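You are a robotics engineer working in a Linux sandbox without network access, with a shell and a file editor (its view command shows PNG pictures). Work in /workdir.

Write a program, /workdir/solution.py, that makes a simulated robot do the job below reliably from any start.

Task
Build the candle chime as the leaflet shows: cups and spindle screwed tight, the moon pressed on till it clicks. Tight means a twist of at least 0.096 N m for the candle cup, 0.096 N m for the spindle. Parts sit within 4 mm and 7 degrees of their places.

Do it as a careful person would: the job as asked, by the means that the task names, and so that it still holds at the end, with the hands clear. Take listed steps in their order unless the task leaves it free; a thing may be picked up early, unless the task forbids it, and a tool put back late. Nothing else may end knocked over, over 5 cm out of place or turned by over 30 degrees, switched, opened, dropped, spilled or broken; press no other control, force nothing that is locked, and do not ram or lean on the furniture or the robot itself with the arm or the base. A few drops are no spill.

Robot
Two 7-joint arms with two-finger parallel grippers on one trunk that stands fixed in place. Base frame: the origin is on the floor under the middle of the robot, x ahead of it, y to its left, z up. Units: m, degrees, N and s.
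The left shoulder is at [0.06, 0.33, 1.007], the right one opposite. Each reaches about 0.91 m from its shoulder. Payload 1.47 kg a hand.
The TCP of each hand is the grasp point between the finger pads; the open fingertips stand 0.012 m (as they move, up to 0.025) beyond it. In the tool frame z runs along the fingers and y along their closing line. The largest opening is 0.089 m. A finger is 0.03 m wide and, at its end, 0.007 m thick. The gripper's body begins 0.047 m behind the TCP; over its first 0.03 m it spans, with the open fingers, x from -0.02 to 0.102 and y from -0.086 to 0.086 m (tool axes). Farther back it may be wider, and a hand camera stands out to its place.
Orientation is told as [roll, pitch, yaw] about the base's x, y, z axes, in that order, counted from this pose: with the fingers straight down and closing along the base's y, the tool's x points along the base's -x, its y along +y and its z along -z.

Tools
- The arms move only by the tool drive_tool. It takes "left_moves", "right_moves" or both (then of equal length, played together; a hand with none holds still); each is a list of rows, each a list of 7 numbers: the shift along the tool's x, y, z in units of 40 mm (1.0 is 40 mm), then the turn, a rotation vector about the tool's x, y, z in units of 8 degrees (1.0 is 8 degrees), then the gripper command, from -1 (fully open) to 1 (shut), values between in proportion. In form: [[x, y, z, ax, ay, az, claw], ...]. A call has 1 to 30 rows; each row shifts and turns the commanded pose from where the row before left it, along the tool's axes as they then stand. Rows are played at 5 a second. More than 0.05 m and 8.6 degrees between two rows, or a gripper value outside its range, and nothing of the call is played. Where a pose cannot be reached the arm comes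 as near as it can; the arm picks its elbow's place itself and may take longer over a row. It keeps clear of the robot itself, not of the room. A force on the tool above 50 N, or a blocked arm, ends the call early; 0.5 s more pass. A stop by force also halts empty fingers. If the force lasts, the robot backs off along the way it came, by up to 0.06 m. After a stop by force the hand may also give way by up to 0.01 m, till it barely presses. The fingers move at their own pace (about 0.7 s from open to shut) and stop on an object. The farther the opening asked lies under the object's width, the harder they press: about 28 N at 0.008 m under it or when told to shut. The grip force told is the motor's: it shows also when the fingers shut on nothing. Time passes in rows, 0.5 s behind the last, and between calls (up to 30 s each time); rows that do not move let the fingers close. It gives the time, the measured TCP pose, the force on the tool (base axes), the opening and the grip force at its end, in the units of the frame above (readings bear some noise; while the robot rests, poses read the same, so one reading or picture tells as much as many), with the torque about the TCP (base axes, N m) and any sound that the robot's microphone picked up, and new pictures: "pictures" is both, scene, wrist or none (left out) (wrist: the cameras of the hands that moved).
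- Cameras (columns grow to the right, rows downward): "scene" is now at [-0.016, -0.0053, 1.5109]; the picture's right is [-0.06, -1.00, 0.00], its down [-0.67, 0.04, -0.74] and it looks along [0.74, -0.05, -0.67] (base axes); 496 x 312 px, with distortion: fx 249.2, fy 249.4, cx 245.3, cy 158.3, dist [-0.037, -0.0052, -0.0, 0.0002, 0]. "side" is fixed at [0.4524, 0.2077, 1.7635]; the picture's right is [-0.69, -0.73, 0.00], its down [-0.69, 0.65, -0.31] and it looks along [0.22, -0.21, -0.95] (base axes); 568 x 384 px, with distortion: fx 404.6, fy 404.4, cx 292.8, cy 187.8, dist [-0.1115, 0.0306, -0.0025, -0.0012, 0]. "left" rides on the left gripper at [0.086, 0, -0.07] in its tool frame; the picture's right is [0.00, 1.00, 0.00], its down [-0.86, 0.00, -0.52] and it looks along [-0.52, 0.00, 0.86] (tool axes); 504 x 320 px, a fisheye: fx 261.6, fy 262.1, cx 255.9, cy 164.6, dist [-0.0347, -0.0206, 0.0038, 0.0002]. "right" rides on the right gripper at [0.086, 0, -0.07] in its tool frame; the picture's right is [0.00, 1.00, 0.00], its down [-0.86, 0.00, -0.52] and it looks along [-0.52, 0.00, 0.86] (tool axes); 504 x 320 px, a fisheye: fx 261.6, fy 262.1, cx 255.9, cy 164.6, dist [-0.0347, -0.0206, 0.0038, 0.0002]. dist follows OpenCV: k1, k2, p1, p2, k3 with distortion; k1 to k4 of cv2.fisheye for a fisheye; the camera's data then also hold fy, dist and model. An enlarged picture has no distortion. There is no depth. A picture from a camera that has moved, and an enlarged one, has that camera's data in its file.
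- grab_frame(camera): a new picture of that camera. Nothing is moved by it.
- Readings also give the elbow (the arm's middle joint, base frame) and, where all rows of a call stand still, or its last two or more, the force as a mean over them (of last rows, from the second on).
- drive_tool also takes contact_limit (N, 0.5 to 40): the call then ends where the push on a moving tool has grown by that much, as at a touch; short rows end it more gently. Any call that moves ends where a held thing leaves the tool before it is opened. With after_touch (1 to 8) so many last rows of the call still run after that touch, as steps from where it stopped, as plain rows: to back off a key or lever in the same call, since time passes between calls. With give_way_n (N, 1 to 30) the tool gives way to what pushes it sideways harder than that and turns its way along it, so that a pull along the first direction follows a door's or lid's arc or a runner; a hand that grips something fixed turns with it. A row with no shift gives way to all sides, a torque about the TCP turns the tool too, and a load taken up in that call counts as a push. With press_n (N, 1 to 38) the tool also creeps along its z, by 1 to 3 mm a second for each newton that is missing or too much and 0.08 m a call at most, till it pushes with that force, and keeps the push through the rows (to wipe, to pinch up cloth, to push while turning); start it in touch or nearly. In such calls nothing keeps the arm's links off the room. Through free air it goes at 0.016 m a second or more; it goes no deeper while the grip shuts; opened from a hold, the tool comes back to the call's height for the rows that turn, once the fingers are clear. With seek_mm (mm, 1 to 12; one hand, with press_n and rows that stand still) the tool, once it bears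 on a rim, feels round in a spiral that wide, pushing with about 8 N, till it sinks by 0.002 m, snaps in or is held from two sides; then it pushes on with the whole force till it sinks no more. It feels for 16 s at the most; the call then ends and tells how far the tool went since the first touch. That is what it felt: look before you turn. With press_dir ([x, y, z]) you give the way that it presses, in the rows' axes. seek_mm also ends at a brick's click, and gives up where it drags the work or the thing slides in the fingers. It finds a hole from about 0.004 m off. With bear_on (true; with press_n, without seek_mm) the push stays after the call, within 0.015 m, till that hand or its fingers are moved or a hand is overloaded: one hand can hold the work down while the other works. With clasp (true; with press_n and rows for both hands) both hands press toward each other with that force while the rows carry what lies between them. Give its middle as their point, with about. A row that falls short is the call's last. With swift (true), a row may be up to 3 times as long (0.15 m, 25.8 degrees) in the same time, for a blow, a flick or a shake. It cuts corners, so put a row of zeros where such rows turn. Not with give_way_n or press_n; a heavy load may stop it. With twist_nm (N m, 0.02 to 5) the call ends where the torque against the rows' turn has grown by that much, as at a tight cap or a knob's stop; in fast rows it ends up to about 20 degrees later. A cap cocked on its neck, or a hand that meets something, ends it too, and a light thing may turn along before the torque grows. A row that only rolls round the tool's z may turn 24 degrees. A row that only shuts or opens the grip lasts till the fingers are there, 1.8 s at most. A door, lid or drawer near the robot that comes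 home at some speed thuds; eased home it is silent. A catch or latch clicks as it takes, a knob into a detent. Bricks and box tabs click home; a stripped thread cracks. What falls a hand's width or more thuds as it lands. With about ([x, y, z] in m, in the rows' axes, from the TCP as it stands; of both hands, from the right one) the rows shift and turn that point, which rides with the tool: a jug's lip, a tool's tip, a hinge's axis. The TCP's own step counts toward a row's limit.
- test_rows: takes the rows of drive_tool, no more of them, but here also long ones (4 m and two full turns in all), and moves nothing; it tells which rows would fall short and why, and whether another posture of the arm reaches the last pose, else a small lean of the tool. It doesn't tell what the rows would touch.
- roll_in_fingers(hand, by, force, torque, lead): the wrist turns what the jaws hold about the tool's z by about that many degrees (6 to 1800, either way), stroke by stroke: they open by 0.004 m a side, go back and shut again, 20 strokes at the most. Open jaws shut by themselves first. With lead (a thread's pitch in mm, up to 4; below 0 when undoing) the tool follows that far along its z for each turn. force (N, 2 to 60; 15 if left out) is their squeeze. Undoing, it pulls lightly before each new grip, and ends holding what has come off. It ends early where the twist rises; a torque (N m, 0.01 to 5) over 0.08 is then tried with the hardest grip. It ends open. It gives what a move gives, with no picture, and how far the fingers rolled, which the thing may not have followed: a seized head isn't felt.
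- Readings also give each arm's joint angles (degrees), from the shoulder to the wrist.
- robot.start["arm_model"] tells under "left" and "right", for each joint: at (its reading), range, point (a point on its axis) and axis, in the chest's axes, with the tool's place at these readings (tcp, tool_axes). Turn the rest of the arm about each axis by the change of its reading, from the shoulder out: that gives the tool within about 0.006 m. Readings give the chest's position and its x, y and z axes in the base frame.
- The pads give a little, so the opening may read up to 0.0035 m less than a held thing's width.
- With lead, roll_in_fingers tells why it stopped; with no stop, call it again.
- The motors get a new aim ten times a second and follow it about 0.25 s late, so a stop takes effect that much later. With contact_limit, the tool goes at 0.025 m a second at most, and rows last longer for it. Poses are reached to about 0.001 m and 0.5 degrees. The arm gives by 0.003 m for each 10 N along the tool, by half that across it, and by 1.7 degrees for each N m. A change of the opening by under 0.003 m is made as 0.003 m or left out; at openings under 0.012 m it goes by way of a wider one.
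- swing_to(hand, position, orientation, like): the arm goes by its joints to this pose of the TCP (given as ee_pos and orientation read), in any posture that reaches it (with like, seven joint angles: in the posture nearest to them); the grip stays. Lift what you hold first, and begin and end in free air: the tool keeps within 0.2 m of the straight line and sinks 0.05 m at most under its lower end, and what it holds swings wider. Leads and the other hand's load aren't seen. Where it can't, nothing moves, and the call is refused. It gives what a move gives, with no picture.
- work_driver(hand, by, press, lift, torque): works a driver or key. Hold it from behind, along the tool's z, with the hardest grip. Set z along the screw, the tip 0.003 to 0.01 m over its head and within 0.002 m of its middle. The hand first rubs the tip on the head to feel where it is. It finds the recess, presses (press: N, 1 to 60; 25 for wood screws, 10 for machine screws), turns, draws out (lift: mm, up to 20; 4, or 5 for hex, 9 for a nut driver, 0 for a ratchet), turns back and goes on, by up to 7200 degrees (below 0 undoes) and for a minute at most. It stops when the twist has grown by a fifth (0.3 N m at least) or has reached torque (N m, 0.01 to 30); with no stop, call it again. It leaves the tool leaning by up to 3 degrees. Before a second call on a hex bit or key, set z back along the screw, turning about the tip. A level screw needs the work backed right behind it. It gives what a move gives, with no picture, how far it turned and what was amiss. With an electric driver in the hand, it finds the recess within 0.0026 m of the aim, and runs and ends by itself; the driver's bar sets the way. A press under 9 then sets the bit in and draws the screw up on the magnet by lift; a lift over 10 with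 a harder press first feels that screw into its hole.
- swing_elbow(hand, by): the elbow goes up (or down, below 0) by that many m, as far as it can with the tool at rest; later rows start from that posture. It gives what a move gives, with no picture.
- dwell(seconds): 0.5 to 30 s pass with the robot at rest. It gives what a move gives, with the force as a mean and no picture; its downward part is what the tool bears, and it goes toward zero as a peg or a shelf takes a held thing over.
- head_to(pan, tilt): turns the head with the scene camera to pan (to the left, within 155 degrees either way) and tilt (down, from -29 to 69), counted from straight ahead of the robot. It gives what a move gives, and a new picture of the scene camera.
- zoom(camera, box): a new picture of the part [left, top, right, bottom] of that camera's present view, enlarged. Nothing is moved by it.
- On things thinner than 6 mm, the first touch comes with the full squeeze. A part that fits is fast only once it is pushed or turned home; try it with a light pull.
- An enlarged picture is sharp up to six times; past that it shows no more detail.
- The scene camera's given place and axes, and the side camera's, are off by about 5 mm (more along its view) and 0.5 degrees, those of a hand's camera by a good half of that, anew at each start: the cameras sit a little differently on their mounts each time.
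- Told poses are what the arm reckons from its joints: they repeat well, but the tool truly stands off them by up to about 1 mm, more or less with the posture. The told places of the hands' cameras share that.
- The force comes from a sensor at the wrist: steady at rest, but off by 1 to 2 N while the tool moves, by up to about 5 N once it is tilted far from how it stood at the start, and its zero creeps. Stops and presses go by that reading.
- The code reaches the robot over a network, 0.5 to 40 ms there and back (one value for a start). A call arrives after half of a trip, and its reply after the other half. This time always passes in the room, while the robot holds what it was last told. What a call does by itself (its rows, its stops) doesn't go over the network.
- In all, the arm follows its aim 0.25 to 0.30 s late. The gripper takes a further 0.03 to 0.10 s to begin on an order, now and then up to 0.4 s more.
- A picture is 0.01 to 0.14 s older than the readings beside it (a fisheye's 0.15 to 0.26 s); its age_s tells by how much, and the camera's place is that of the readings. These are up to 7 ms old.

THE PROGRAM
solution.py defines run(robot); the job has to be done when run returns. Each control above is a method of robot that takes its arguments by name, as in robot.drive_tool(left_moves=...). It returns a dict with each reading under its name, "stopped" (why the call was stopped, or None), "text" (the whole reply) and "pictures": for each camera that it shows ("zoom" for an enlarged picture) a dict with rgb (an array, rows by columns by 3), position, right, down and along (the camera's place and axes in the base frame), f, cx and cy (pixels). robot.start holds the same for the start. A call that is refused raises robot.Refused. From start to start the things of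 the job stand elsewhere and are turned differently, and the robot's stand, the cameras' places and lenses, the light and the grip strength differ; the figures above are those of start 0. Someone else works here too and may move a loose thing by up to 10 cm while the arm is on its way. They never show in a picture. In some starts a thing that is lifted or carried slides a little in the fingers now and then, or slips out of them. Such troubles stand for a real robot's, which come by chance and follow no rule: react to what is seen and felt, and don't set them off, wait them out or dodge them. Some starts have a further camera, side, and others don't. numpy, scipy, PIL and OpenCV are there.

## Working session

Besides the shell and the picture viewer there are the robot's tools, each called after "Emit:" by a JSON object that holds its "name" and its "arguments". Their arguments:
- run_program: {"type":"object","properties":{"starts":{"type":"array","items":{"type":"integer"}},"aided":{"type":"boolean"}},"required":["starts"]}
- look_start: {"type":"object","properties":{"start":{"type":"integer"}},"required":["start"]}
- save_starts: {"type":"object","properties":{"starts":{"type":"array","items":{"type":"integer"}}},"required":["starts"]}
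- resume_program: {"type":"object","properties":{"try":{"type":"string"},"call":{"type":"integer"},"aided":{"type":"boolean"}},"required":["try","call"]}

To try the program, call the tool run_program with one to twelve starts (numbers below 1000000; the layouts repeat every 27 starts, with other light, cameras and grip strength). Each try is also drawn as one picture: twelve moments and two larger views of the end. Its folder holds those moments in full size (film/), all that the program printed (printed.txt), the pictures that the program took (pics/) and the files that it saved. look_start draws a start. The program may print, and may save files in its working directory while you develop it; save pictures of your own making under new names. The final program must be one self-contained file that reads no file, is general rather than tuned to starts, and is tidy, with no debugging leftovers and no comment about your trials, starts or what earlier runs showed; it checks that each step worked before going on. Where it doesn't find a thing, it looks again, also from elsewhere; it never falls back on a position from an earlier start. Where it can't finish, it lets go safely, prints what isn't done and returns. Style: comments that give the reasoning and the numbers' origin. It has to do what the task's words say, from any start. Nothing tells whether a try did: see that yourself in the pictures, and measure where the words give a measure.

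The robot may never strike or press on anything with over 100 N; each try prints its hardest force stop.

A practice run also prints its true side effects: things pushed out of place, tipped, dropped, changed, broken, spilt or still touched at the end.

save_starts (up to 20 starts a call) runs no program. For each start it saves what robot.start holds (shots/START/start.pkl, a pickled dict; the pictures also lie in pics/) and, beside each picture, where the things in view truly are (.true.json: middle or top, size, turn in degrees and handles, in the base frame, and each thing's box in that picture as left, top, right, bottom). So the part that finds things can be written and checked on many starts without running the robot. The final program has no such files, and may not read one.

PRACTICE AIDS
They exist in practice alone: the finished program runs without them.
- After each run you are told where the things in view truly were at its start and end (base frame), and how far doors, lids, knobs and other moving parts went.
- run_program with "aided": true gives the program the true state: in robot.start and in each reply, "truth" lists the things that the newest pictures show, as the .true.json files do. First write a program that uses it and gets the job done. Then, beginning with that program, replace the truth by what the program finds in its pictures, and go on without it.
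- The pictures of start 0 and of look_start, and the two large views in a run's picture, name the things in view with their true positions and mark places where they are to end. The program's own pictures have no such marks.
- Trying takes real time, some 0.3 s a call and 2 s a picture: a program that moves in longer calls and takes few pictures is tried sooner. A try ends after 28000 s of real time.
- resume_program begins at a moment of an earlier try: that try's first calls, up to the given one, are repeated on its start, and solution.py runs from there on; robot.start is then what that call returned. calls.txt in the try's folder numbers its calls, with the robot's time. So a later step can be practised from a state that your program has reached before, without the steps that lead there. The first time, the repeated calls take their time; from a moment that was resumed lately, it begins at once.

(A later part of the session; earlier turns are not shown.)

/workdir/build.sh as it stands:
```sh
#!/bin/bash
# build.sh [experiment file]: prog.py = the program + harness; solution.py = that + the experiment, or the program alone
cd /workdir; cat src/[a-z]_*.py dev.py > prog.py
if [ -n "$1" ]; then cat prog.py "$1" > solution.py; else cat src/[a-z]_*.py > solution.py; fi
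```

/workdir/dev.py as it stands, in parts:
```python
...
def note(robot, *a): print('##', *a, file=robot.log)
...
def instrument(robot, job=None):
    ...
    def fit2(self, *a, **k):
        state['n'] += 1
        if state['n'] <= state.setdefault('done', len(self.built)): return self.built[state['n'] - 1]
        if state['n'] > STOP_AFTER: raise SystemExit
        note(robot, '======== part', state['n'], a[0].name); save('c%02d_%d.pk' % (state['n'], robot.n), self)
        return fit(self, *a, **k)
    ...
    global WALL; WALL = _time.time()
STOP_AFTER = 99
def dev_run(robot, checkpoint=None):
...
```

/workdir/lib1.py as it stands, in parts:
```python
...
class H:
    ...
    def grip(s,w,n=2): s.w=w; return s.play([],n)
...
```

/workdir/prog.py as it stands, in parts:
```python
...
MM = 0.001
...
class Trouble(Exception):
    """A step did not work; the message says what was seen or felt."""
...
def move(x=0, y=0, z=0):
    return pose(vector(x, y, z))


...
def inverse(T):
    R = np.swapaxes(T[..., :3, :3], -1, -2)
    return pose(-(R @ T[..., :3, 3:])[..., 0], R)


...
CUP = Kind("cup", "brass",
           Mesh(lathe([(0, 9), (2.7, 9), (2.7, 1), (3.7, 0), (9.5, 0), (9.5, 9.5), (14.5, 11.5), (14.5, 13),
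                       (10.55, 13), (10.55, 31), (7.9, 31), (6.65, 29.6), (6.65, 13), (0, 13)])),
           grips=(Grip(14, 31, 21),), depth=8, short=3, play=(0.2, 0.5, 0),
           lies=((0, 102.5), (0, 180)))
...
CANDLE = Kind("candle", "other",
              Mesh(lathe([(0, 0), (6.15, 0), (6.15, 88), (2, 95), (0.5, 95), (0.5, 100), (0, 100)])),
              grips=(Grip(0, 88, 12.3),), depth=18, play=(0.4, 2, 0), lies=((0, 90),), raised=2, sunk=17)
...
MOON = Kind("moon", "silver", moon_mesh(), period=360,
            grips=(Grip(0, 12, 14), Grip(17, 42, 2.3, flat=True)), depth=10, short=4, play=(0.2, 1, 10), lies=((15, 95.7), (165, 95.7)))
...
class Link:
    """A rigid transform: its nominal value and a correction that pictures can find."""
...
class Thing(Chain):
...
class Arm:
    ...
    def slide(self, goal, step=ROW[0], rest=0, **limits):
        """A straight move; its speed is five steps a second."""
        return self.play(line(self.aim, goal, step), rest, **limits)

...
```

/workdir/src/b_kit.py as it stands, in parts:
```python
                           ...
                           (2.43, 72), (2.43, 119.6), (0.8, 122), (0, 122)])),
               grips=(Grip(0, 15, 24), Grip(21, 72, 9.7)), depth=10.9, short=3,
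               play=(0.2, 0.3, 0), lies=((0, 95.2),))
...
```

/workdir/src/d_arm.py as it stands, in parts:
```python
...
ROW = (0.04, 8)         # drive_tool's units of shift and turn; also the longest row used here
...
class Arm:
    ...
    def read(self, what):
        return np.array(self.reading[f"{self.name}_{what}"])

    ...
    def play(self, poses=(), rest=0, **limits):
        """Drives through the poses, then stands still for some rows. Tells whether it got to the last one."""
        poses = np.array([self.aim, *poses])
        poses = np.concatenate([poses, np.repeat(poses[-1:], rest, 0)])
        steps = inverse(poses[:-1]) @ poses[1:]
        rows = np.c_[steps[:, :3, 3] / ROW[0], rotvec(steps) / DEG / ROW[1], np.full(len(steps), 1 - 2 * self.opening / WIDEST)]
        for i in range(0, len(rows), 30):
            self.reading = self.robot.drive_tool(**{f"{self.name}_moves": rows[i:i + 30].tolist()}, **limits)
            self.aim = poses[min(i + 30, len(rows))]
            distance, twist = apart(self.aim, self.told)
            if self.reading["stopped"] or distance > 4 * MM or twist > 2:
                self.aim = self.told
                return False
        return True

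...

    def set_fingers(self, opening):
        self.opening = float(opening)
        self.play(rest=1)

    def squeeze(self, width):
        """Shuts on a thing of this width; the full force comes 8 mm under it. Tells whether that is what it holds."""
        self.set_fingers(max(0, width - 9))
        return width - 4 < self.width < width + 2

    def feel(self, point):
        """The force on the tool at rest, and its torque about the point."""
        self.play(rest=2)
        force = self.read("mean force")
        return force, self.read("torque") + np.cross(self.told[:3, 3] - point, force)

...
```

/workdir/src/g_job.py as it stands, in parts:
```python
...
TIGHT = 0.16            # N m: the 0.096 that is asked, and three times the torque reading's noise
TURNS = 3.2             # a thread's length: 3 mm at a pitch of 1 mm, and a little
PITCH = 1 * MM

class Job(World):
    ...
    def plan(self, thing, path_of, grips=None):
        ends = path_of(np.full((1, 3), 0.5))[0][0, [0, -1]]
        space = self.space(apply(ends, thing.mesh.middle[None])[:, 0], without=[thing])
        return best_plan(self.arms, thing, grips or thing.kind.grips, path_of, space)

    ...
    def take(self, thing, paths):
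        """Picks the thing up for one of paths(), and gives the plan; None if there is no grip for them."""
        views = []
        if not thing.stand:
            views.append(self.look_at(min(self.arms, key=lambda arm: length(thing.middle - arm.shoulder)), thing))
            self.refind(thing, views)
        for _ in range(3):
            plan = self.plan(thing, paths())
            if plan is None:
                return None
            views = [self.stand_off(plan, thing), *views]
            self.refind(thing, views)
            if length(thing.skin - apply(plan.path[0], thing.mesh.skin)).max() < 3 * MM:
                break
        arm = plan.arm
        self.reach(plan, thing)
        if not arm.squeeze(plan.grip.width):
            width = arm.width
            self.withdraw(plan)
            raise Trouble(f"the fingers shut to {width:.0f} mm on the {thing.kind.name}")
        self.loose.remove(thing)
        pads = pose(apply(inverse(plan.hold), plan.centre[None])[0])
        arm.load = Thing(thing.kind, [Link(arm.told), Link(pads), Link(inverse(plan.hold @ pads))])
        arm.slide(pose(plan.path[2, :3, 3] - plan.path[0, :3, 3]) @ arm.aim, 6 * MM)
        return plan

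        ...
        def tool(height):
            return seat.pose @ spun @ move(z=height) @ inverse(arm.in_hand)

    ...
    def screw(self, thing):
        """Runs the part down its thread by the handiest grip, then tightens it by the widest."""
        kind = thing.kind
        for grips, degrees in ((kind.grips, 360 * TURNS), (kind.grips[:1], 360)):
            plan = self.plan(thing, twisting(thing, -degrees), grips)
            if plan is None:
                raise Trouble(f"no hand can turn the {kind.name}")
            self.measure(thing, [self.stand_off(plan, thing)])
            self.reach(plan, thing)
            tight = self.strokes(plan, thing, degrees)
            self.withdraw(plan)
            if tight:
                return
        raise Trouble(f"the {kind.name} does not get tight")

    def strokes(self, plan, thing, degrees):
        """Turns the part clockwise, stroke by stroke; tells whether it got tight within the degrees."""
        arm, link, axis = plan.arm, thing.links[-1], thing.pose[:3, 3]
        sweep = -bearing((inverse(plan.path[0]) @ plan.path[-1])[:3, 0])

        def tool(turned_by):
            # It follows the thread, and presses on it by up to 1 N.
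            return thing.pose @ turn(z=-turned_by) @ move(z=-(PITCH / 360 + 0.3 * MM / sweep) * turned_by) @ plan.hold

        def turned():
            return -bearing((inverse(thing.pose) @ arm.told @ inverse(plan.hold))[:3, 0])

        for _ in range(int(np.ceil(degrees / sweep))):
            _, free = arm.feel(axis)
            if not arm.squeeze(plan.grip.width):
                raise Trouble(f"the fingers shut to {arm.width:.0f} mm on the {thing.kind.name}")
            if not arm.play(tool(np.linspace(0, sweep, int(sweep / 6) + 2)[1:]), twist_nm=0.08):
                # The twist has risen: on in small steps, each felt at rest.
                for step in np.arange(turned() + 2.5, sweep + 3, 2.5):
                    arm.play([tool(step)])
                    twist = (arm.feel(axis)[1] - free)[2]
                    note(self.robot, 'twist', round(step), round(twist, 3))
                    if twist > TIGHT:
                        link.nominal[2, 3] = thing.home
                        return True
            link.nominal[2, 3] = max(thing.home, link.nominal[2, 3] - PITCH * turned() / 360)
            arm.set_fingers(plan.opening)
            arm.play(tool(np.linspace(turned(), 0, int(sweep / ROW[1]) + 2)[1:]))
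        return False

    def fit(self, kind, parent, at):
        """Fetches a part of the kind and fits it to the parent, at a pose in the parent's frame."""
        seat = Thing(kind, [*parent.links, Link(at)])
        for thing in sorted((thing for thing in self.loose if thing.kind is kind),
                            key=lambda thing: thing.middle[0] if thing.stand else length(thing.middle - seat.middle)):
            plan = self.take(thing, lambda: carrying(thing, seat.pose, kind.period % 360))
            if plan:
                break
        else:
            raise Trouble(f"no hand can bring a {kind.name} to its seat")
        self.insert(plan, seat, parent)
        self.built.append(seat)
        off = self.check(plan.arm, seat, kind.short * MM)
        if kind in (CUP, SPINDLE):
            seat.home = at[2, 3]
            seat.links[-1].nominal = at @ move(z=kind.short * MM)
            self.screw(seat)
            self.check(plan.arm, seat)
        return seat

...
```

```bash
cd /workdir
python - <<'EOF'
import re
p='src/d_arm.py'; s=open(p).read()
s=s.replace("""        poses = np.concatenate([poses, np.repeat(poses[-1:], rest, 0)])
""","""        poses = np.concatenate([poses, np.repeat(poses[-1:], rest, 0)])
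        poses[:, :3, 3] = poses[:, :3, 3].round(4)      # as the robot does after each row; else small steps get lost
""")
s=s.replace('''    def set_fingers(self, opening):
        self.opening = float(opening)
        self.play(rest=1)

    def squeeze(self, width):
        """Shuts on a thing of this width; the full force comes 8 mm under it. Tells whether that is what it holds."""
        self.set_fingers(max(0, width - 9))
        return width - 4 < self.width < width + 2
''','''    def set_fingers(self, opening, then=(), **limits):
        """Moves the fingers and, once they are there, drives through the poses."""
        self.opening = float(opening)
        return self.play([self.aim, *then], **limits)

    def squeeze(self, width, then=(), **limits):
        """Shuts on a thing of this width; the full force comes 8 mm under it."""
        return self.set_fingers(max(0, width - 9), then, **limits)

    def holds(self, width):
        """Whether the shut fingers read this width, less what the pads give (3.5 mm at most, and little on thin things)."""
        return max(width - 4, width / 3) < self.width < width + 2
''')
open(p,'w').write(s)
p='src/g_job.py'; s=open(p).read()
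s=s.replace("""        if not arm.squeeze(plan.grip.width):
            width = arm.width
""","""        arm.squeeze(plan.grip.width)
        if not arm.holds(plan.grip.width):
            width = arm.width
""")
a=s.index("        for _ in range(int(np.ceil(degrees / sweep))):"); b=s.index("    def fit(")
s=s[:a]+'''        free = np.mean([arm.feel(axis)[1] for _ in range(2)], 0)
        for _ in range(int(np.ceil(degrees / sweep))):
            arm.aim = arm.told
            easy = arm.squeeze(plan.grip.width, tool(np.linspace(0, sweep, int(sweep / ROW[1]) + 2)[1:]), twist_nm=0.08)
            if not arm.holds(plan.grip.width):
                raise Trouble(f"the fingers shut to {arm.width:.0f} mm on the {thing.kind.name}")
            if not easy:
                # The twist has risen: on in small steps, each felt at rest.
                for step in np.arange(turned() + 2.5, sweep + 3, 2.5):
                    twist = (arm.feel(axis, [tool(step)])[1] - free)[2]
                    note(self.robot, 'twist', round(step), round(twist, 3))
                    if twist > TIGHT:
                        link.nominal[2, 3] = thing.home
                        return True
            link.nominal[2, 3] = max(thing.home, link.nominal[2, 3] - PITCH * turned() / 360)
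            arm.set_fingers(plan.opening, tool(np.linspace(turned(), 0, int(sweep / ROW[1]) + 2)[1:]))
        return False

'''+s[b:]
open(p,'w').write(s)
p='src/d_arm.py'; s=open(p).read()
s=s.replace('''    def feel(self, point):
        """The force on the tool at rest, and its torque about the point."""
        self.play(rest=2)
''','''    def feel(self, point, after=()):
        """The force on the tool at rest, and its torque about the point, after driving through some poses."""
        self.play(after, rest=3)
''')
open(p,'w').write(s)
p='dev.py'; s=open(p).read()
s=s.replace("""        state['n'] += 1
""","""        if a[0] in SKIP: return None
        state['n'] += 1
""").replace("STOP_AFTER = 99","STOP_AFTER, SKIP = 99, ()")
open(p,'w').write(s)
EOF
cat > exp.py <<'EOF'
SKIP = (CUP, CANDLE, MOON)
def run(robot): dev_run(robot)
EOF
./build.sh exp.py; cat p1.py; cat d6.py; python -c "import prog"
```

```text
from prog import *
import sys,time,os
KINDS=[k for k in os.environ.get('K','').split(',') if k]; TWIST=not os.environ.get('NT')
def seats(w):
    B=lambda k,p,T: Thing(k,p.links+[Link(T)])
    base=w.base
    cups=[B(CUP,base,move(x*MM,y*MM,8*MM)) for x,y in STUDS]; yield from cups
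    col=B(COLUMN,base,move(z=8*MM)); yield col
    bar=B(BAR,col,move(z=119.6*MM)@turn(z=90)); yield bar
    sp=B(SPINDLE,col,move(z=124.1*MM)); yield sp
    for c in cups: yield B(CANDLE,c,move(z=13*MM))
    for x in (-52,52): yield B(BELL,bar,move(x*MM,0,6.8*MM))
    car=B(CARRIER,sp,move(z=72*MM)@turn(z=-150)); yield car
    for e in EYES: yield B(STRIKER,car,move(78*MM*np.cos(e*DEG),78*MM*np.sin(e*DEG),-53*MM))
    yield B(VANE,sp,move(z=88*MM))
    yield B(MOON,sp,move(z=112*MM)@turn(z=90))
def show(p):
    T=p.path[[0,-1]]@p.hold; z=p.hold[:3,2]
    return '%s w%.0f c%5.1f lean %3d head %4d>%4d tcp(%3.0f,%3.0f) op %2.0f'%(p.arm.name[0],p.grip.width,p.cost,np.arctan2(-p.hold[2,0]*-1,-z[2])/DEG,*(bearing(T[:,:3,1])+90+180)%360-180,length(p.hold[:2,3])/MM,p.hold[2,3]/MM,p.opening)
if __name__=='__main__':
  for f in sys.argv[1:]:
    w=load(f+'/world.pk'); print(f)
    for s in seats(w):
        t0=time.time()
        if KINDS and s.kind.name not in KINDS:
            w.loose.remove(min((t for t in w.loose if t.kind is s.kind),key=lambda t:length(t.middle-s.middle))); w.built.append(s); continue
        t=min((t for t in w.loose if t.kind is s.kind),key=lambda t:t.middle[0] if t.stand else length(t.middle-s.middle))
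        space=w.space([t.middle,s.middle],without=[t])
        p=best_plan(w.arms,t,t.kind.grips,carrying(t,s.pose,t.kind.period%360),space)
        out=' %-8s'%s.kind.name[:8]+'(%4d %4d) t%-3d'%(*t.middle[:2]/MM,angle(t.pose[:3,2],UP))+' %2.0fs '%(time.time()-t0)+(show(p) if p else 'NONE')
        w.loose.remove(t); w.built.append(s)
        if s.kind in (CUP,SPINDLE) and TWIST:
            t0=time.time(); space=w.space([s.middle],without=[s])
            p=best_plan(w.arms,s,s.kind.grips[:1],twisting(s,-1000),space)
            out+=' || twist %.0fs '%(time.time()-t0)+(show(p) if p else 'NONE')
        print(out,flush=True)
from prog import *
import glob,time,sys
for f in sys.argv[1:]:
    w,views,tr=load(f+'/survey.pk'); t0=time.time(); w.stands=[]
    for c,vs in zip((w.head,*[a.camera for a in w.arms]),(views[:3],views[3:5],views[5:])):
        c.palette={}
        for v in vs: v.palette=c.palette
    w.find_tray(views); w.take_stock(views)
    out=''
    for t in w.loose:
        nm={'cup':'cup','bell':'dome','candle':'chime candle','striker':'striker','column':'column','bell bar':'bar','vane wheel':'vane'}.get(t.kind.name)
        err=min([length((t.middle-x['centre'])[:2]) for x in tr if nm and nm in x['name']]+[1])/MM
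        out+=' %s%s %.2f'%(t.kind.name[:4],'H' if t.stand else '',t.score)+(' t%d'%a if (a:=angle(t.pose[:3,2],UP))>4 else '')+(' e%d'%err if err>2 and nm else '')+(' y%d'%wrap(bearing(t.pose[:3,0]),180) if t.kind is STRIKER else '')+(' (%d %d)'%tuple(t.middle[:2]/MM) if t.kind is MOON else '')+','
    print(f[5:],round(time.time()-t0),'s',len(w.loose),[round(s.score,2) for s in w.stands[:2]],'clutter',len(w.clutter)//4,(abs(w.clutter[:,1]-w.tray.pose[1,3])<.42).sum()//4,out,flush=True)
    save(f+'/world.pk',w)
```

```bash
cd /workdir; cp prog.py prog_bg.py; sed 's/from prog import/from prog_bg import/' d6.py > d6b.py; (OMP_NUM_THREADS=1 nohup python d6b.py runs/016_start* runs/017_start* > o1.txt 2>&1 &) ; sleep 1
```

```text
(no output)
```

Emit:
{"name": "run_program", "arguments": {"starts": [0,1,2,8], "aided": true}}

```text
start 0: the program ran to its end; ended at 247 s after 118 calls; force stops 0; side effects: chime spindle is still touched; picture: runs/021_start0/film.png
truly, at the start (base frame, m): chime candle middle [0.587, 0.29, 0.798], turned -90.0 degrees; chime candle middle [0.637, 0.29, 0.798], turned -90.0 degrees; chime candle middle [0.687, 0.29, 0.798], turned -90.0 degrees; chime candle middle [0.737, 0.29, 0.798], turned -90.0 degrees; chime column middle [0.667, 0.22, 0.819], turned -90.0 degrees; bell bar middle [0.837, -0.04, 0.776], turned -90.0 degrees; dome bell middle [0.742, 0.109, 0.757], turned -17.0 degrees; dome bell middle [0.513, -0.139, 0.748], turned 46.0 degrees; star carrier middle [0.782, -0.255, 0.769], turned -90.0 degrees; star striker middle [0.582, -0.375, 0.8], turned -105.0 degrees; star striker middle [0.642, -0.375, 0.8], turned -85.0 degrees; star striker middle [0.702, -0.375, 0.8], turned -65.0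 degrees; vane wheel middle [0.792, 0.2, 0.771], turned -90.0 degrees; candle cup middle [0.6, 0.361, 0.755], turned 58.0 degrees; candle cup middle [0.526, 0.143, 0.755], turned -19.0 degrees; candle cup middle [0.748, -0.374, 0.764], turned 23.0 degrees
truly, at the end (base frame, m): chime candle middle [0.587, 0.29, 0.798], turned -90.0 degrees; chime candle middle [0.637, 0.29, 0.798], turned -90.0 degrees; chime candle middle [0.687, 0.29, 0.798], turned -90.0 degrees; chime candle middle [0.737, 0.29, 0.798], turned -90.0 degrees; chime column middle [0.692, -0.04, 0.825], turned -179.0 degrees; bell bar middle [0.692, -0.04, 0.894], turned -89.0 degrees; dome bell middle [0.742, 0.109, 0.757], turned -17.0 degrees; dome bell middle [0.513, -0.139, 0.748], turned 46.0 degrees; star carrier middle [0.781, -0.255, 0.769], turned -90.0 degrees; star striker middle [0.582, -0.375, 0.8], turned -105.0 degrees; star striker middle [0.642, -0.375, 0.8], turned -85.0 degrees; star striker middle [0.702, -0.375, 0.8], turned -65.0 degrees; vane wheel middle [0.792, 0.2, 0.771], turned -90.0 degrees; candle cup middle [0.6, 0.361, 0.755], turned 58.0 degrees; candle cup middle [0.526, 0.143, 0.755], turned -19.0 degrees; candle cup middle [0.748, -0.374, 0.764], turned 23.0 degrees
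Traceback (most recent call last):
  File "solution.py", line 1779, in dev_run
    job.build()
    ~~~~~~~~~^^
  File "solution.py", line 1650, in build
    spindle = self.fit(SPINDLE, column, at(z=124.1))
  File "solution.py", line 1766, in fit2
    return fit(self, *a, **k)
  File "solution.py", line 1625, in fit
    self.insert(plan, seat, parent)
    ~~~~~~~~~~~^^^^^^^^^^^^^^^^^^^^
  File "solution.py", line 1556, in insert
    raise Trouble(f"the {kind.name} sticks {(height() - last) / MM:.0f} mm short of its seat")
<run_path>.Trouble: the spindle sticks 4 mm short of its seat

built 2 t 247.3 calls 118 wall 489

start 1: the program ran to its end; ended at 247 s after 117 calls; force stops 0; side effects: chime spindle is still touched; picture: runs/021_start1/film.png
truly, at the start (base frame, m): chime candle middle [0.587, 0.29, 0.798], turned -90.0 degrees; chime candle middle [0.637, 0.29, 0.798], turned -90.0 degrees; chime candle middle [0.687, 0.29, 0.798], turned -90.0 degrees; chime candle middle [0.737, 0.29, 0.798], turned -90.0 degrees; chime column middle [0.667, 0.22, 0.819], turned -90.0 degrees; bell bar middle [0.837, -0.04, 0.776], turned -90.0 degrees; dome bell middle [0.576, 0.14, 0.757], turned 57.0 degrees; dome bell middle [0.524, -0.114, 0.754], turned 9.0 degrees; star carrier middle [0.782, -0.255, 0.769], turned -90.0 degrees; star striker middle [0.582, -0.375, 0.8], turned -105.0 degrees; star striker middle [0.642, -0.375, 0.8], turned -85.0 degrees; star striker middle [0.702, -0.375, 0.8], turned -65.0 degrees; vane wheel middle [0.792, 0.2, 0.771], turned -90.0 degrees; candle cup middle [0.823, 0.29, 0.764], turned 131.0 degrees; candle cup middle [0.637, -0.182, 0.764], turned 176.0 degrees; candle cup middle [0.563,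 -0.165, 0.764], turned -111.0 degrees
truly, at the end (base frame, m): chime candle middle [0.587, 0.29, 0.798], turned -90.0 degrees; chime candle middle [0.637, 0.29, 0.798], turned -90.0 degrees; chime candle middle [0.687, 0.29, 0.798], turned -90.0 degrees; chime candle middle [0.737, 0.29, 0.798], turned -90.0 degrees; chime column middle [0.692, -0.04, 0.825], turned 1.0 degrees; bell bar middle [0.692, -0.04, 0.894], turned -89.0 degrees; dome bell middle [0.576, 0.14, 0.757], turned 57.0 degrees; dome bell middle [0.524, -0.114, 0.754], turned 9.0 degrees; star carrier middle [0.782, -0.255, 0.769], turned -90.0 degrees; star striker middle [0.582, -0.375, 0.8], turned -105.0 degrees; star striker middle [0.642, -0.375, 0.8], turned -85.0 degrees; star striker middle [0.702, -0.375, 0.8], turned -65.0 degrees; vane wheel middle [0.792, 0.2, 0.771], turned -90.0 degrees; candle cup middle [0.823, 0.29, 0.764], turned 131.0 degrees; candle cup middle [0.637, -0.182, 0.764], turned 176.0 degrees; candle cup middle [0.563, -0.165, 0.764], turned -111.0 degrees
Traceback (most recent call last):
  File "solution.py", line 1779, in dev_run
    job.build()
    ~~~~~~~~~^^
  File "solution.py", line 1650, in build
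    spindle = self.fit(SPINDLE, column, at(z=124.1))
  File "solution.py", line 1766, in fit2
    return fit(self, *a, **k)
  File "solution.py", line 1625, in fit
    self.insert(plan, seat, parent)
    ~~~~~~~~~~~^^^^^^^^^^^^^^^^^^^^
  File "solution.py", line 1556, in insert
    raise Trouble(f"the {kind.name} sticks {(height() - last) / MM:.0f} mm short of its seat")
<run_path>.Trouble: the spindle sticks 4 mm short of its seat

built 2 t 246.8 calls 117 wall 485

start 2: the program ran to its end; ended at 254 s after 118 calls; force stops 0; side effects: chime spindle is still touched; picture: runs/021_start2/film.png
truly, at the start (base frame, m): chime candle middle [0.587, 0.34, 0.798], turned -90.0 degrees; chime candle middle [0.637, 0.34, 0.798], turned -90.0 degrees; chime candle middle [0.687, 0.34, 0.798], turned -90.0 degrees; chime candle middle [0.737, 0.34, 0.798], turned -90.0 degrees; chime column middle [0.667, 0.27, 0.819], turned -90.0 degrees; bell bar middle [0.837, 0.01, 0.776], turned -90.0 degrees; dome bell middle [0.509, 0.262, 0.748], turned -47.0 degrees; dome bell middle [0.527, -0.104, 0.754], turned 29.0 degrees; star carrier middle [0.782, -0.205, 0.769], turned -90.0 degrees; star striker middle [0.582, -0.325, 0.8], turned -105.0 degrees; star striker middle [0.642, -0.325, 0.8], turned -85.0 degrees; star striker middle [0.702, -0.325, 0.8], turned -65.0 degrees; vane wheel middle [0.792, 0.25, 0.771], turned -90.0 degrees; candle cup middle [0.536, 0.399, 0.755], turned -144.0 degrees; candle cup middle [0.695, 0.149, 0.764], turned 13.0 degrees; candle cup middle [0.577, -0.213, 0.764], turned 77.0 degrees
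truly, at the end (base frame, m): chime candle middle [0.587, 0.34, 0.798], turned -90.0 degrees; chime candle middle [0.637, 0.34, 0.798], turned -90.0 degrees; chime candle middle [0.687, 0.34, 0.798], turned -90.0 degrees; chime candle middle [0.737, 0.34, 0.798], turned -90.0 degrees; chime column middle [0.692, 0.009, 0.825], turned -180.0 degrees; bell bar middle [0.692, 0.009, 0.894], turned -89.0 degrees; dome bell middle [0.509, 0.262, 0.748], turned -47.0 degrees; dome bell middle [0.527, -0.104, 0.754], turned 29.0 degrees; star carrier middle [0.781, -0.205, 0.769], turned -90.0 degrees; star striker middle [0.582, -0.325, 0.8], turned -105.0 degrees; star striker middle [0.642, -0.325, 0.8], turned -85.0 degrees; star striker middle [0.702, -0.325, 0.8], turned -65.0 degrees; vane wheel middle [0.792, 0.25, 0.771], turned -90.0 degrees; candle cup middle [0.536, 0.399, 0.755], turned -144.0 degrees; candle cup middle [0.695, 0.149, 0.764], turned 13.0 degrees; candle cup middle [0.577, -0.213, 0.764], turned 77.0 degrees
Traceback (most recent call last):
  File "solution.py", line 1779, in dev_run
    job.build()
    ~~~~~~~~~^^
  File "solution.py", line 1650, in build
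    spindle = self.fit(SPINDLE, column, at(z=124.1))
  File "solution.py", line 1766, in fit2
    return fit(self, *a, **k)
  File "solution.py", line 1625, in fit
    self.insert(plan, seat, parent)
    ~~~~~~~~~~~^^^^^^^^^^^^^^^^^^^^
  File "solution.py", line 1556, in insert
    raise Trouble(f"the {kind.name} sticks {(height() - last) / MM:.0f} mm short of its seat")
<run_path>.Trouble: the spindle sticks 3 mm short of its seat

built 2 t 253.7 calls 118 wall 505

start 8: the program ran to its end; ended at 235 s after 113 calls; force stops 0; side effects: chime spindle is still touched; picture: runs/021_start8/film.png
truly, at the start (base frame, m): chime candle middle [0.587, 0.19, 0.798], turned -90.0 degrees; chime candle middle [0.637, 0.19, 0.798], turned -90.0 degrees; chime candle middle [0.687, 0.19, 0.798], turned -90.0 degrees; chime candle middle [0.737, 0.19, 0.798], turned -90.0 degrees; chime column middle [0.667, 0.12, 0.819], turned -90.0 degrees; bell bar middle [0.837, -0.14, 0.776], turned -90.0 degrees; dome bell middle [0.717, -0.008, 0.757], turned -49.0 degrees; dome bell middle [0.527, -0.366, 0.754], turned -123.0 degrees; star carrier middle [0.782, -0.355, 0.769], turned -90.0 degrees; star striker middle [0.582, -0.475, 0.8], turned -105.0 degrees; star striker middle [0.642, -0.475, 0.8], turned -85.0 degrees; vane wheel middle [0.792, 0.1, 0.771], turned -90.0 degrees; candle cup middle [0.728, 0.269, 0.755], turned 102.0 degrees; candle cup middle [0.685, 0.05, 0.764], turned 27.0 degrees; candle cup middle [0.681, -0.277, 0.764], turned 179.0 degrees; candle cup middle [0.603, -0.374, 0.764], turned 123.0 degrees
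truly, at the end (base frame, m): chime candle middle [0.587, 0.19, 0.798], turned -90.0 degrees; chime candle middle [0.637, 0.19, 0.798], turned -90.0 degrees; chime candle middle [0.687, 0.19, 0.798], turned -90.0 degrees; chime candle middle [0.737, 0.19, 0.798], turned -90.0 degrees; chime column middle [0.692, -0.14, 0.825], turned -180.0 degrees; bell bar middle [0.693, -0.14, 0.894], turned -89.0 degrees; dome bell middle [0.717, -0.008, 0.757], turned -49.0 degrees; dome bell middle [0.527, -0.366, 0.754], turned -123.0 degrees; star carrier middle [0.782, -0.355, 0.769], turned -90.0 degrees; star striker middle [0.582, -0.475, 0.8], turned -105.0 degrees; star striker middle [0.642, -0.475, 0.8], turned -85.0 degrees; star striker middle [0.702, -0.475, 0.8], turned -65.0 degrees; vane wheel middle [0.792, 0.1, 0.771], turned -90.0 degrees; candle cup middle [0.728, 0.269, 0.755], turned 102.0 degrees; candle cup middle [0.685, 0.05, 0.764], turned 27.0 degrees; candle cup middle [0.681, -0.277, 0.764], turned 179.0 degrees
Traceback (most recent call last):
  File "solution.py", line 1779, in dev_run
    job.build()
    ~~~~~~~~~^^
  File "solution.py", line 1650, in build
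    spindle = self.fit(SPINDLE, column, at(z=124.1))
  File "solution.py", line 1766, in fit2
    return fit(self, *a, **k)
  File "solution.py", line 1625, in fit
    self.insert(plan, seat, parent)
    ~~~~~~~~~~~^^^^^^^^^^^^^^^^^^^^
  File "solution.py", line 1556, in insert
    raise Trouble(f"the {kind.name} sticks {(height() - last) / MM:.0f} mm short of its seat")
<run_path>.Trouble: the spindle sticks 3 mm short of its seat

built 2 t 235.3 calls 113 wall 442
```

```bash
cd /workdir; grep '##' runs/021_start0/log.txt | cut -c1-330; for s in 1 2 8; do echo; grep -E '## (stall|seated|check|plan|====)' runs/021_start$s/log.txt; done; cut -c1-260 o1.txt | sed 's/cand[^,]*,//g; s/stri[^,]*,//g' | head -0
```

```text
## ======== part 1 column
## plan column left w 15 cost 0.1 lean 22 head [-84.   7.] centre [ 0.    0.   73.28] op 29
## refind column 0.67 [668.93 219.85 818.87] tilt 1.0 moved [4.1 1.1]
## plan column left w 15 cost 0.1 lean 18 head [ 49. -40.] centre [ 0.    0.   81.45] op 30
## refind column 0.59 [667.26 220.12 818.94] tilt 0.1 moved [2.7 0.9]
## measure {'base': (0.76, 771), 'column': (0.69, 553)} base [692.49 -39.4  749.24] 0.44 held [ 0.31 -0.41 -0.88  0.03 -0.04 -0.04] 0.7046798892432521 links [] obs [array([-0.82, -0.38, -0.54])]
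## measure {'base': (0.79, 726), 'column': (0.75, 570)} base [692.75 -39.29 749.75] 0.26 held [-0.71 -0.35  0.16  0.01  0.34 -0.05] 0.8623035282395252 links [] obs [array([ 0.21, -0.48, -0.93])]
## seated -0.27400324529605613 0.0 [ 0.02 -0.86  3.96]
## measure {'base': (0.81, 769)} base [692.96 -39.05 749.6 ] 0.19 links [] obs [array([ 0.01, -0.85, -0.64])]
## check column 0.78 [ 0.14  0.48 -0.35] [ 0.06 -0.18  0.32]
## ======== part 2 bell bar
## plan bell bar right w 10 cost 2.3 lean 33 head [-3. -3.] centre [-52.     0.    16.48] op 25
## refind bell bar 0.86 [837.25 -40.02 774.42] tilt 0.2 moved [1.6 0.9]
## measure {'base': (0.84, 269), 'column': (0.75, 176), 'bell bar': (0.72, 728)} base [692.33 -40.48 748.71] 0.36 held [ 0.16  0.13 -0.04 -0.08 -0.33 -0.13] -0.10486492193402568 links [array([-0.1 ,  0.1 , -0.83, -0.45, -0.2 , -0.08])] obs [array([-2.24, -0.27,  1.2 ])]
## measure {'base': (0.84, 306), 'column': (0.81, 181), 'bell bar': (0.72, 762)} base [692.23 -40.6  748.26] 0.55 held [ 0.22  0.11 -0.19 -0.17 -0.34 -0.18] -0.09715782451542136 links [array([-0.06,  0.08, -0.42, -0.46, -0.13,  0.1 ])] obs [array([-2.17, -0.08,  1.74])]
## seated 0.6090062667116827 0.0012008798127016718 [-0.18 -0.33  2.8 ]
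## measure {'base': (0.82, 481), 'column': (0.65, 166)} base [692.75 -40.66 748.94] -0.02 links [array([ 0.01, -0.  , -0.19, -0.37,  0.05,  0.14])] obs [array([-0.41,  1.09,  0.47])]
## check bell bar 0.68 [-0.21 -0.03  0.13] [-0.38  0.25  0.62]
## ======== part 3 spindle
## refind spindle 0.76 [ 652.48 -299.99  809.08] tilt 0.1 moved [0.8 0.4]
## plan spindle right w 24 cost 1.2 lean 39 head [-76.  72.] centre [ 0.    0.   10.78] op 34
## refind spindle 0.75 [ 652.49 -300.29  808.82] tilt 0.1 moved [0.3 0.1]
## measure {'base': (0.91, 191), 'column': (0.71, 91), 'spindle': (0.8, 629)} base [692.56 -40.3  749.06] 0.06 held [ 0.64 -0.05 -1.22 -0.17  0.15 -0.18] 0.0 links [array([-0.04,  0.03, -0.2 , -0.53, -0.65, -0.1 ])] obs [array([-0.61, -0.02,  0.16])]
## measure {'base': (0.93, 176), 'column': (0.79, 90), 'spindle': (0.77, 637)} base [692.53 -39.86 749.09] 0.03 held [ 0.57 -0.09 -1.12 -0.08  0.19 -0.21] 0.0 links [array([-0.03,  0.02, -0.1 , -0.4 , -0.34, -0.16])] obs [array([-0.28,  0.02,  0.35])]
## stall 7.067272876548625 [0.35 0.14 1.57]
## stall 7.067848812453703 [0.46 0.04 1.4 ]
## stall 6.974006917391591 [0.44 0.04 1.21]
## stall 6.9756973475290085 [ 0.65 -0.09  1.06]
## stall 6.974710310963091 [ 0.33 -0.14  1.2 ]

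## ======== part 1 column
## plan column left w 15 cost 0.1 lean 22 head [-79.   7.] centre [ 0.    0.   72.16] op 29
## seated -0.2545860498127106 0.0 [-0.77  0.47  2.64]
## check column 0.79 [0.6  0.73 0.14] [ 0.13 -0.34  0.25]
## ======== part 2 bell bar
## plan bell bar right w 10 cost 2.2 lean 36 head [-7. -7.] centre [-52.     0.    16.05] op 22
## seated 0.16612254956660522 0.0 [-0.06 -0.11  2.06]
## check bell bar 0.75 [-0.55 -0.3  -0.09] [-0.25 -0.14  0.34]
## ======== part 3 spindle
## plan spindle right w 24 cost 1.4 lean 38 head [-64. -39.] centre [ 0.    0.   11.13] op 37
## plan spindle right w 24 cost 1.2 lean 40 head [-84.  90.] centre [ 0.    0.   10.59] op 34
## stall 7.228518072617561 [0.01 0.05 1.45]
## stall 7.229203073629807 [0.04 0.12 1.36]
## stall 7.285184879862953 [-0.08  0.14  1.4 ]
## stall 7.196803511383284 [-0.04 -0.03  1.36]
## stall 7.197055100139099 [-0.26 -0.04  1.44]

## ======== part 1 column
## plan column left w 15 cost 0.1 lean 11 head [ 75. -30.] centre [ 0.    0.   75.21] op 30
## stall -0.17370638600756882 [0.39 0.01 0.23]
## seated -0.17370638600756882 0.0 [0.21 0.09 0.15]
## check column 0.78 [ 0.59 -0.67 -0.12] [-0.31 -0.48 -0.15]
## ======== part 2 bell bar
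## plan bell bar left w 10 cost 3.1 lean 36 head [3. 3.] centre [52.    0.   17.33] op 18
## seated 0.014047265667754827 0.0 [0.25 0.46 2.77]
## check bell bar 0.69 [0.51 0.05 0.34] [0.48 0.27 0.3 ]
## ======== part 3 spindle
## plan spindle right w 24 cost 1.2 lean 39 head [-75.  83.] centre [ 0.  0. 11.] op 36
## stall 5.9280369705768665 [0.27 0.33 1.28]
## stall 5.928118299072124 [0.58 0.27 1.29]
## stall 5.995631663287246 [0.38 0.28 1.33]
## stall 5.994870970890395 [0.24 0.19 1.26]
## stall 6.039577415620174 [0.25 0.6  1.09]

## ======== part 1 column
## plan column left w 15 cost 0.5 lean 26 head [ 53. -36.] centre [ 0.   0.  75.8] op 29
## seated -0.5183451700842834 0.0 [0.55 0.01 1.13]
## check column 0.73 [ 0.12 -0.16 -0.26] [-0.07 -0.06  0.09]
## ======== part 2 bell bar
## plan bell bar right w 10 cost 1.3 lean 68 head [-11. -11.] centre [52.    0.   16.01] op 20
## seated 0.07056798169331746 0.1431611877988903 [0.29 0.13 2.78]
## check bell bar 0.83 [ 0.08 -0.17 -0.08] [-0.36 -0.07 -0.34]
## ======== part 3 spindle
## plan spindle right w 24 cost 1.3 lean 38 head [-65.  88.] centre [ 0.    0.   11.02] op 37
## stall 6.2847968371700995 [0.01 0.26 1.27]
## stall 6.2847968371700995 [0.04 0.27 1.38]
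## stall 6.304458448245467 [0.34 0.06 1.7 ]
## stall 6.304134992909479 [ 0.22 -0.02  1.69]
## stall 6.304134992909479 [ 0.22 -0.06  1.68]
```

```bash
cd /workdir; grep -v '##' runs/021_start0/log.txt | tail -22 | cut -c1-260; ls runs/021_start0/*.png; ls runs/021_start0/film
```

```text
97 t 216.2 r 1  p [0.6513, -0.2967, 0.7805] F [0.0, 0.34, 0.78] T [0.0, 0.04, -0.04] w 0.0239 j [3, 41, 15, 96, -58, 61, 128]  
98 t 217.3 r 3  p [0.6507, -0.2969, 0.795] F [-0.1, 0.4, -0.6] T [-0.01, 0.0, -0.01] w 0.0239 j [2, 40, 17, 96, -58, 63, 127]  
99 t 221.2 l 10  p [0.6622, 0.0546, 0.9459] F [0.0, -0.3, 0.2] T [0.07, 0.0, -0.02] w 0.0301 j [-14, 45, 36, 77, 27, 65, 12]  
100 t 226.4 r 23  p [0.6917, -0.045, 0.9414] F [-0.48, 0.06, -0.63] T [-0.03, -0.03, -0.02] w 0.0239 j [-28, 49, 61, 91, -15, 37, -48]  
101 swing_elbow {'hand': 'right', 'by': 0.05051092150697212} 227.9 [-5, 34, 29, 90, 25, 39, -73] [0.6919, -0.0449, 0.9412] 
102 zoom {'camera': 'right', 'box': [209, 115, 311, 320]}
103 zoom {'camera': 'left', 'box': [272, 43, 493, 220]}
104 t 230.7 r 7  p [0.6897, -0.0433, 0.9259] F [-0.66, 0.1, -0.46] T [-0.09, -0.01, -0.03] w 0.0239 j [-5, 35, 29, 92, 25, 36, -74]  
105 zoom {'camera': 'right', 'box': [209, 103, 319, 320]}
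106 zoom {'camera': 'left', 'box': [272, 43, 474, 212]}
107 t 232.6 r 3  p [0.6897, -0.0433, 0.9259] F [-0.67, 0.1, -0.47] T [-0.09, -0.07, -0.06] w 0.0239 j [-5, 35, 29, 92, 25, 36, -74]  
108 t 234.7 r 8 {'contact_limit': 3} p [0.6904, -0.0429, 0.92] F [-0.6, 0.1, 2.4] T [-0.09, 0.0, -0.04] w 0.0239 j [-5, 36, 29, 91, 25, 36, -74]  
109 t 236.2 r 5 {'contact_limit': 3} p [0.6908, -0.0428, 0.92] F [-0.3, 0.3, 1.4] T [-0.07, -0.09, -0.07] w 0.0239 j [-5, 36, 29, 91, 25, 36, -74] stopped in row 5 (right hand): the force on the tool changed by as much as was asked; the commanded pose now lies
110 t 237.3 r 3  p [0.6909, -0.0427, 0.92] F [-0.32, 0.24, 1.1] T [-0.05, -0.09, -0.05] w 0.0239 j [-5, 36, 29, 91, 25, 36, -74]  
111 t 238.6 r 6 {'contact_limit': 3} p [0.6909, -0.0427, 0.92] F [-0.1, 0.0, 1.0] T [-0.04, -0.08, -0.04] w 0.0239 j [-5, 36, 29, 91, 25, 36, -74] stopped in row 4 (right hand): the force on the tool changed by as much as was asked; the commanded pose now lies
112 t 239.7 r 3  p [0.6908, -0.0427, 0.92] F [-0.21, 0.14, 0.93] T [-0.07, -0.1, -0.06] w 0.0239 j [-5, 36, 29, 91, 25, 36, -74]  
113 t 241.2 r 6 {'contact_limit': 3} p [0.6907, -0.0427, 0.9199] F [-0.3, 0.0, 0.9] T [-0.02, -0.09, -0.05] w 0.0239 j [-5, 35, 29, 92, 25, 36, -73] stopped in row 5 (right hand): the force on the tool changed by as much as was asked; the commanded pose now li
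114 t 242.3 r 3  p [0.6908, -0.0427, 0.9199] F [-0.23, 0.14, 0.74] T [-0.04, -0.09, -0.06] w 0.0239 j [-5, 35, 29, 92, 25, 36, -73]  
115 t 243.8 r 6 {'contact_limit': 3} p [0.6905, -0.0427, 0.9199] F [-0.1, 0.0, 0.6] T [-0.02, -0.12, -0.06] w 0.0239 j [-5, 35, 29, 92, 25, 36, -74] stopped in row 5 (right hand): the force on the tool changed by as much as was asked; the commanded pose now li
116 t 244.9 r 3  p [0.6905, -0.0427, 0.9199] F [-0.02, 0.01, 0.59] T [-0.02, -0.12, -0.05] w 0.0239 j [-5, 35, 29, 92, 25, 36, -74]  
117 t 246.2 r 6 {'contact_limit': 3} p [0.6907, -0.0427, 0.9199] F [-0.2, -0.2, 0.8] T [0.0, -0.08, -0.03] w 0.0239 j [-5, 36, 29, 92, 25, 36, -74] stopped in row 4 (right hand): the force on the tool changed by as much as was asked; the commanded pose now lie
118 t 247.3 r 3  p [0.6907, -0.0427, 0.9199] F [-0.34, -0.04, 0.73] T [-0.06, -0.05, -0.03] w 0.0239 j [-5, 36, 29, 92, 25, 36, -74]  
runs/021_start0/film.png
runs/021_start0/v0041_refind.png
runs/021_start0/v0044_refind.png
runs/021_start0/v0052_measure.png
runs/021_start0/v0055_measure.png
runs/021_start0/v0064_measure.png
runs/021_start0/v0068_refind.png
runs/021_start0/v0076_measure.png
runs/021_start0/v0079_measure.png
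runs/021_start0/v0088_measure.png
runs/021_start0/v0090_refind.png
runs/021_start0/v0094_refind.png
runs/021_start0/v0103_measure.png
runs/021_start0/v0106_measure.png
00_0s.png
01_10s.png
02_24s.png
03_46s.png
04_57s.png
05_97s.png
06_109s.png
07_123s.png
08_164s.png
09_197s.png
10_226s.png
11_247s.png
```

View /workdir/runs/021_start0/v0106_measure.png

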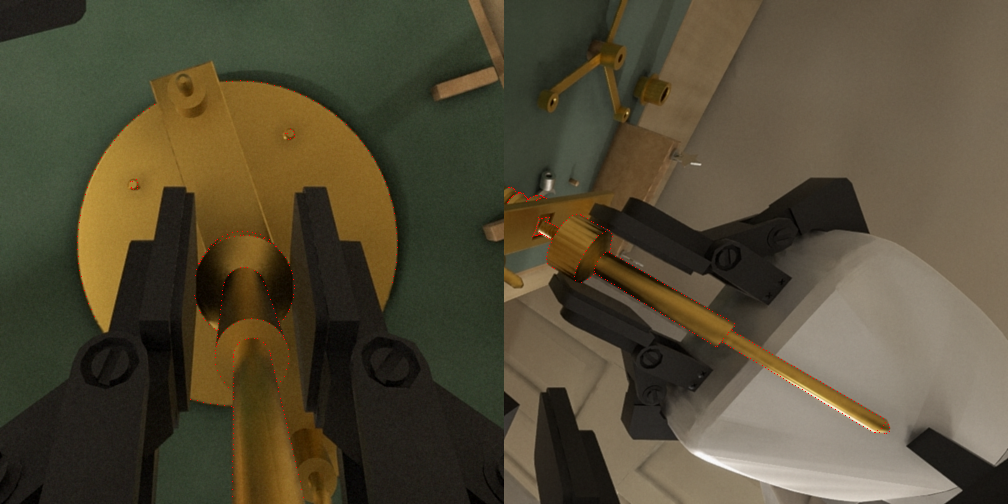

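```bash
cd /workdir; sed -E 's/ (cand|stri|vane|star|colu|bell)[^,]*,//g' o1.txt | cut -c1-200
```

```text
016_start27 49 s 19 [np.float64(0.3), np.float64(0.33)] clutter 264 0  spin 0.41, cup 0.52, cup 0.44, cup 0.40, cup 0.34, moon 0.42 t93 (641 -248),
016_start28 83 s 19 [np.float64(0.28), np.float64(0.32)] clutter 265 0  spin 0.40, cup 0.46 e130, cup 0.48, cup 0.46, cup 0.45, moon 0.24 (787 -369),
016_start29 109 s 19 [np.float64(0.31), np.float64(0.34)] clutter 263 0  spin 0.42, cup 0.54 e102, cup 0.52, cup 0.47, cup 0.36, moon 0.42 t92 (578 -279),
016_start31 87 s 19 [np.float64(0.32), np.float64(0.32)] clutter 267 2  spin 0.42, cup 0.54, cup 0.45 e164, cup 0.35, cup 0.33, moon 0.26 t87 (738 -377),
016_start32 79 s 19 [np.float64(0.28), np.float64(0.33)] clutter 262 0  spin 0.42, cup 0.54, cup 0.49, cup 0.46 e199, cup 0.35, moon 0.30 t94 (738 -358),
016_start33 56 s 19 [np.float64(0.32), np.float64(0.32)] clutter 263 0  spin 0.41, cup 0.53, cup 0.47, cup 0.47, cup 0.41, moon 0.20 t4 (786 -370),
016_start34 51 s 19 [np.float64(0.29), np.float64(0.34)] clutter 264 0  spin 0.38, cup 0.47, cup 0.46 e111, cup 0.39, cup 0.35, moon 0.26 t4 (786 -320),
016_start35 50 s 19 [np.float64(0.3), np.float64(0.31)] clutter 300 36  spin 0.43, cup 0.56, cup 0.52, cup 0.48, cup 0.43, moon 0.35 t95 (654 -359),
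```

```bash
cd /workdir; python - <<'EOF'
p='src/b_kit.py'; s=open(p).read()
s=s.replace("depth=10.9, short=3,","depth=10.9, short=6.5,")
open(p,'w').write(s)
p='src/g_job.py'; s=open(p).read()
s=s.replace("TURNS = 3.2             # a thread's length: 3 mm at a pitch of 1 mm, and a little\n","")
s=s.replace("(kind.grips, 360 * TURNS)","(kind.grips, 360 * kind.short * MM / PITCH)")
s=s.replace("""            link.nominal[2, 3] = max(thing.home,""","""            note(self.robot, 'stroke', round(turned()), 'z', round((inverse(thing.pose) @ arm.told @ inverse(plan.hold))[2, 3] / MM + (link.nominal[2, 3] - thing.home) / MM, 1), arm.read('force'))
            link.nominal[2, 3] = max(thing.home,""")
open(p,'w').write(s)
p='dev.py'; s=open(p).read()
s=s.replace("""        return fit(self, *a, **k)
""","""        try: return fit(self, *a, **k)
        except Trouble as e:
            print('part', state['n'], 'call', robot.n, 'TROUBLE', e); note(robot, 'TROUBLE', e)
            for arm in self.arms:
                if arm.load: arm.load = None
                arm.set_fingers(arm.width + 14); arm.slide(arm.aim @ move(z=-.06))
            if len(self.built) < state['n']: self.built.append(Thing(a[0], [*a[1].links, Link(a[2])]))
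            return self.built[-1]
""")
open(p,'w').write(s)
EOF
./build.sh exp.py
```

```text
(no output)
```

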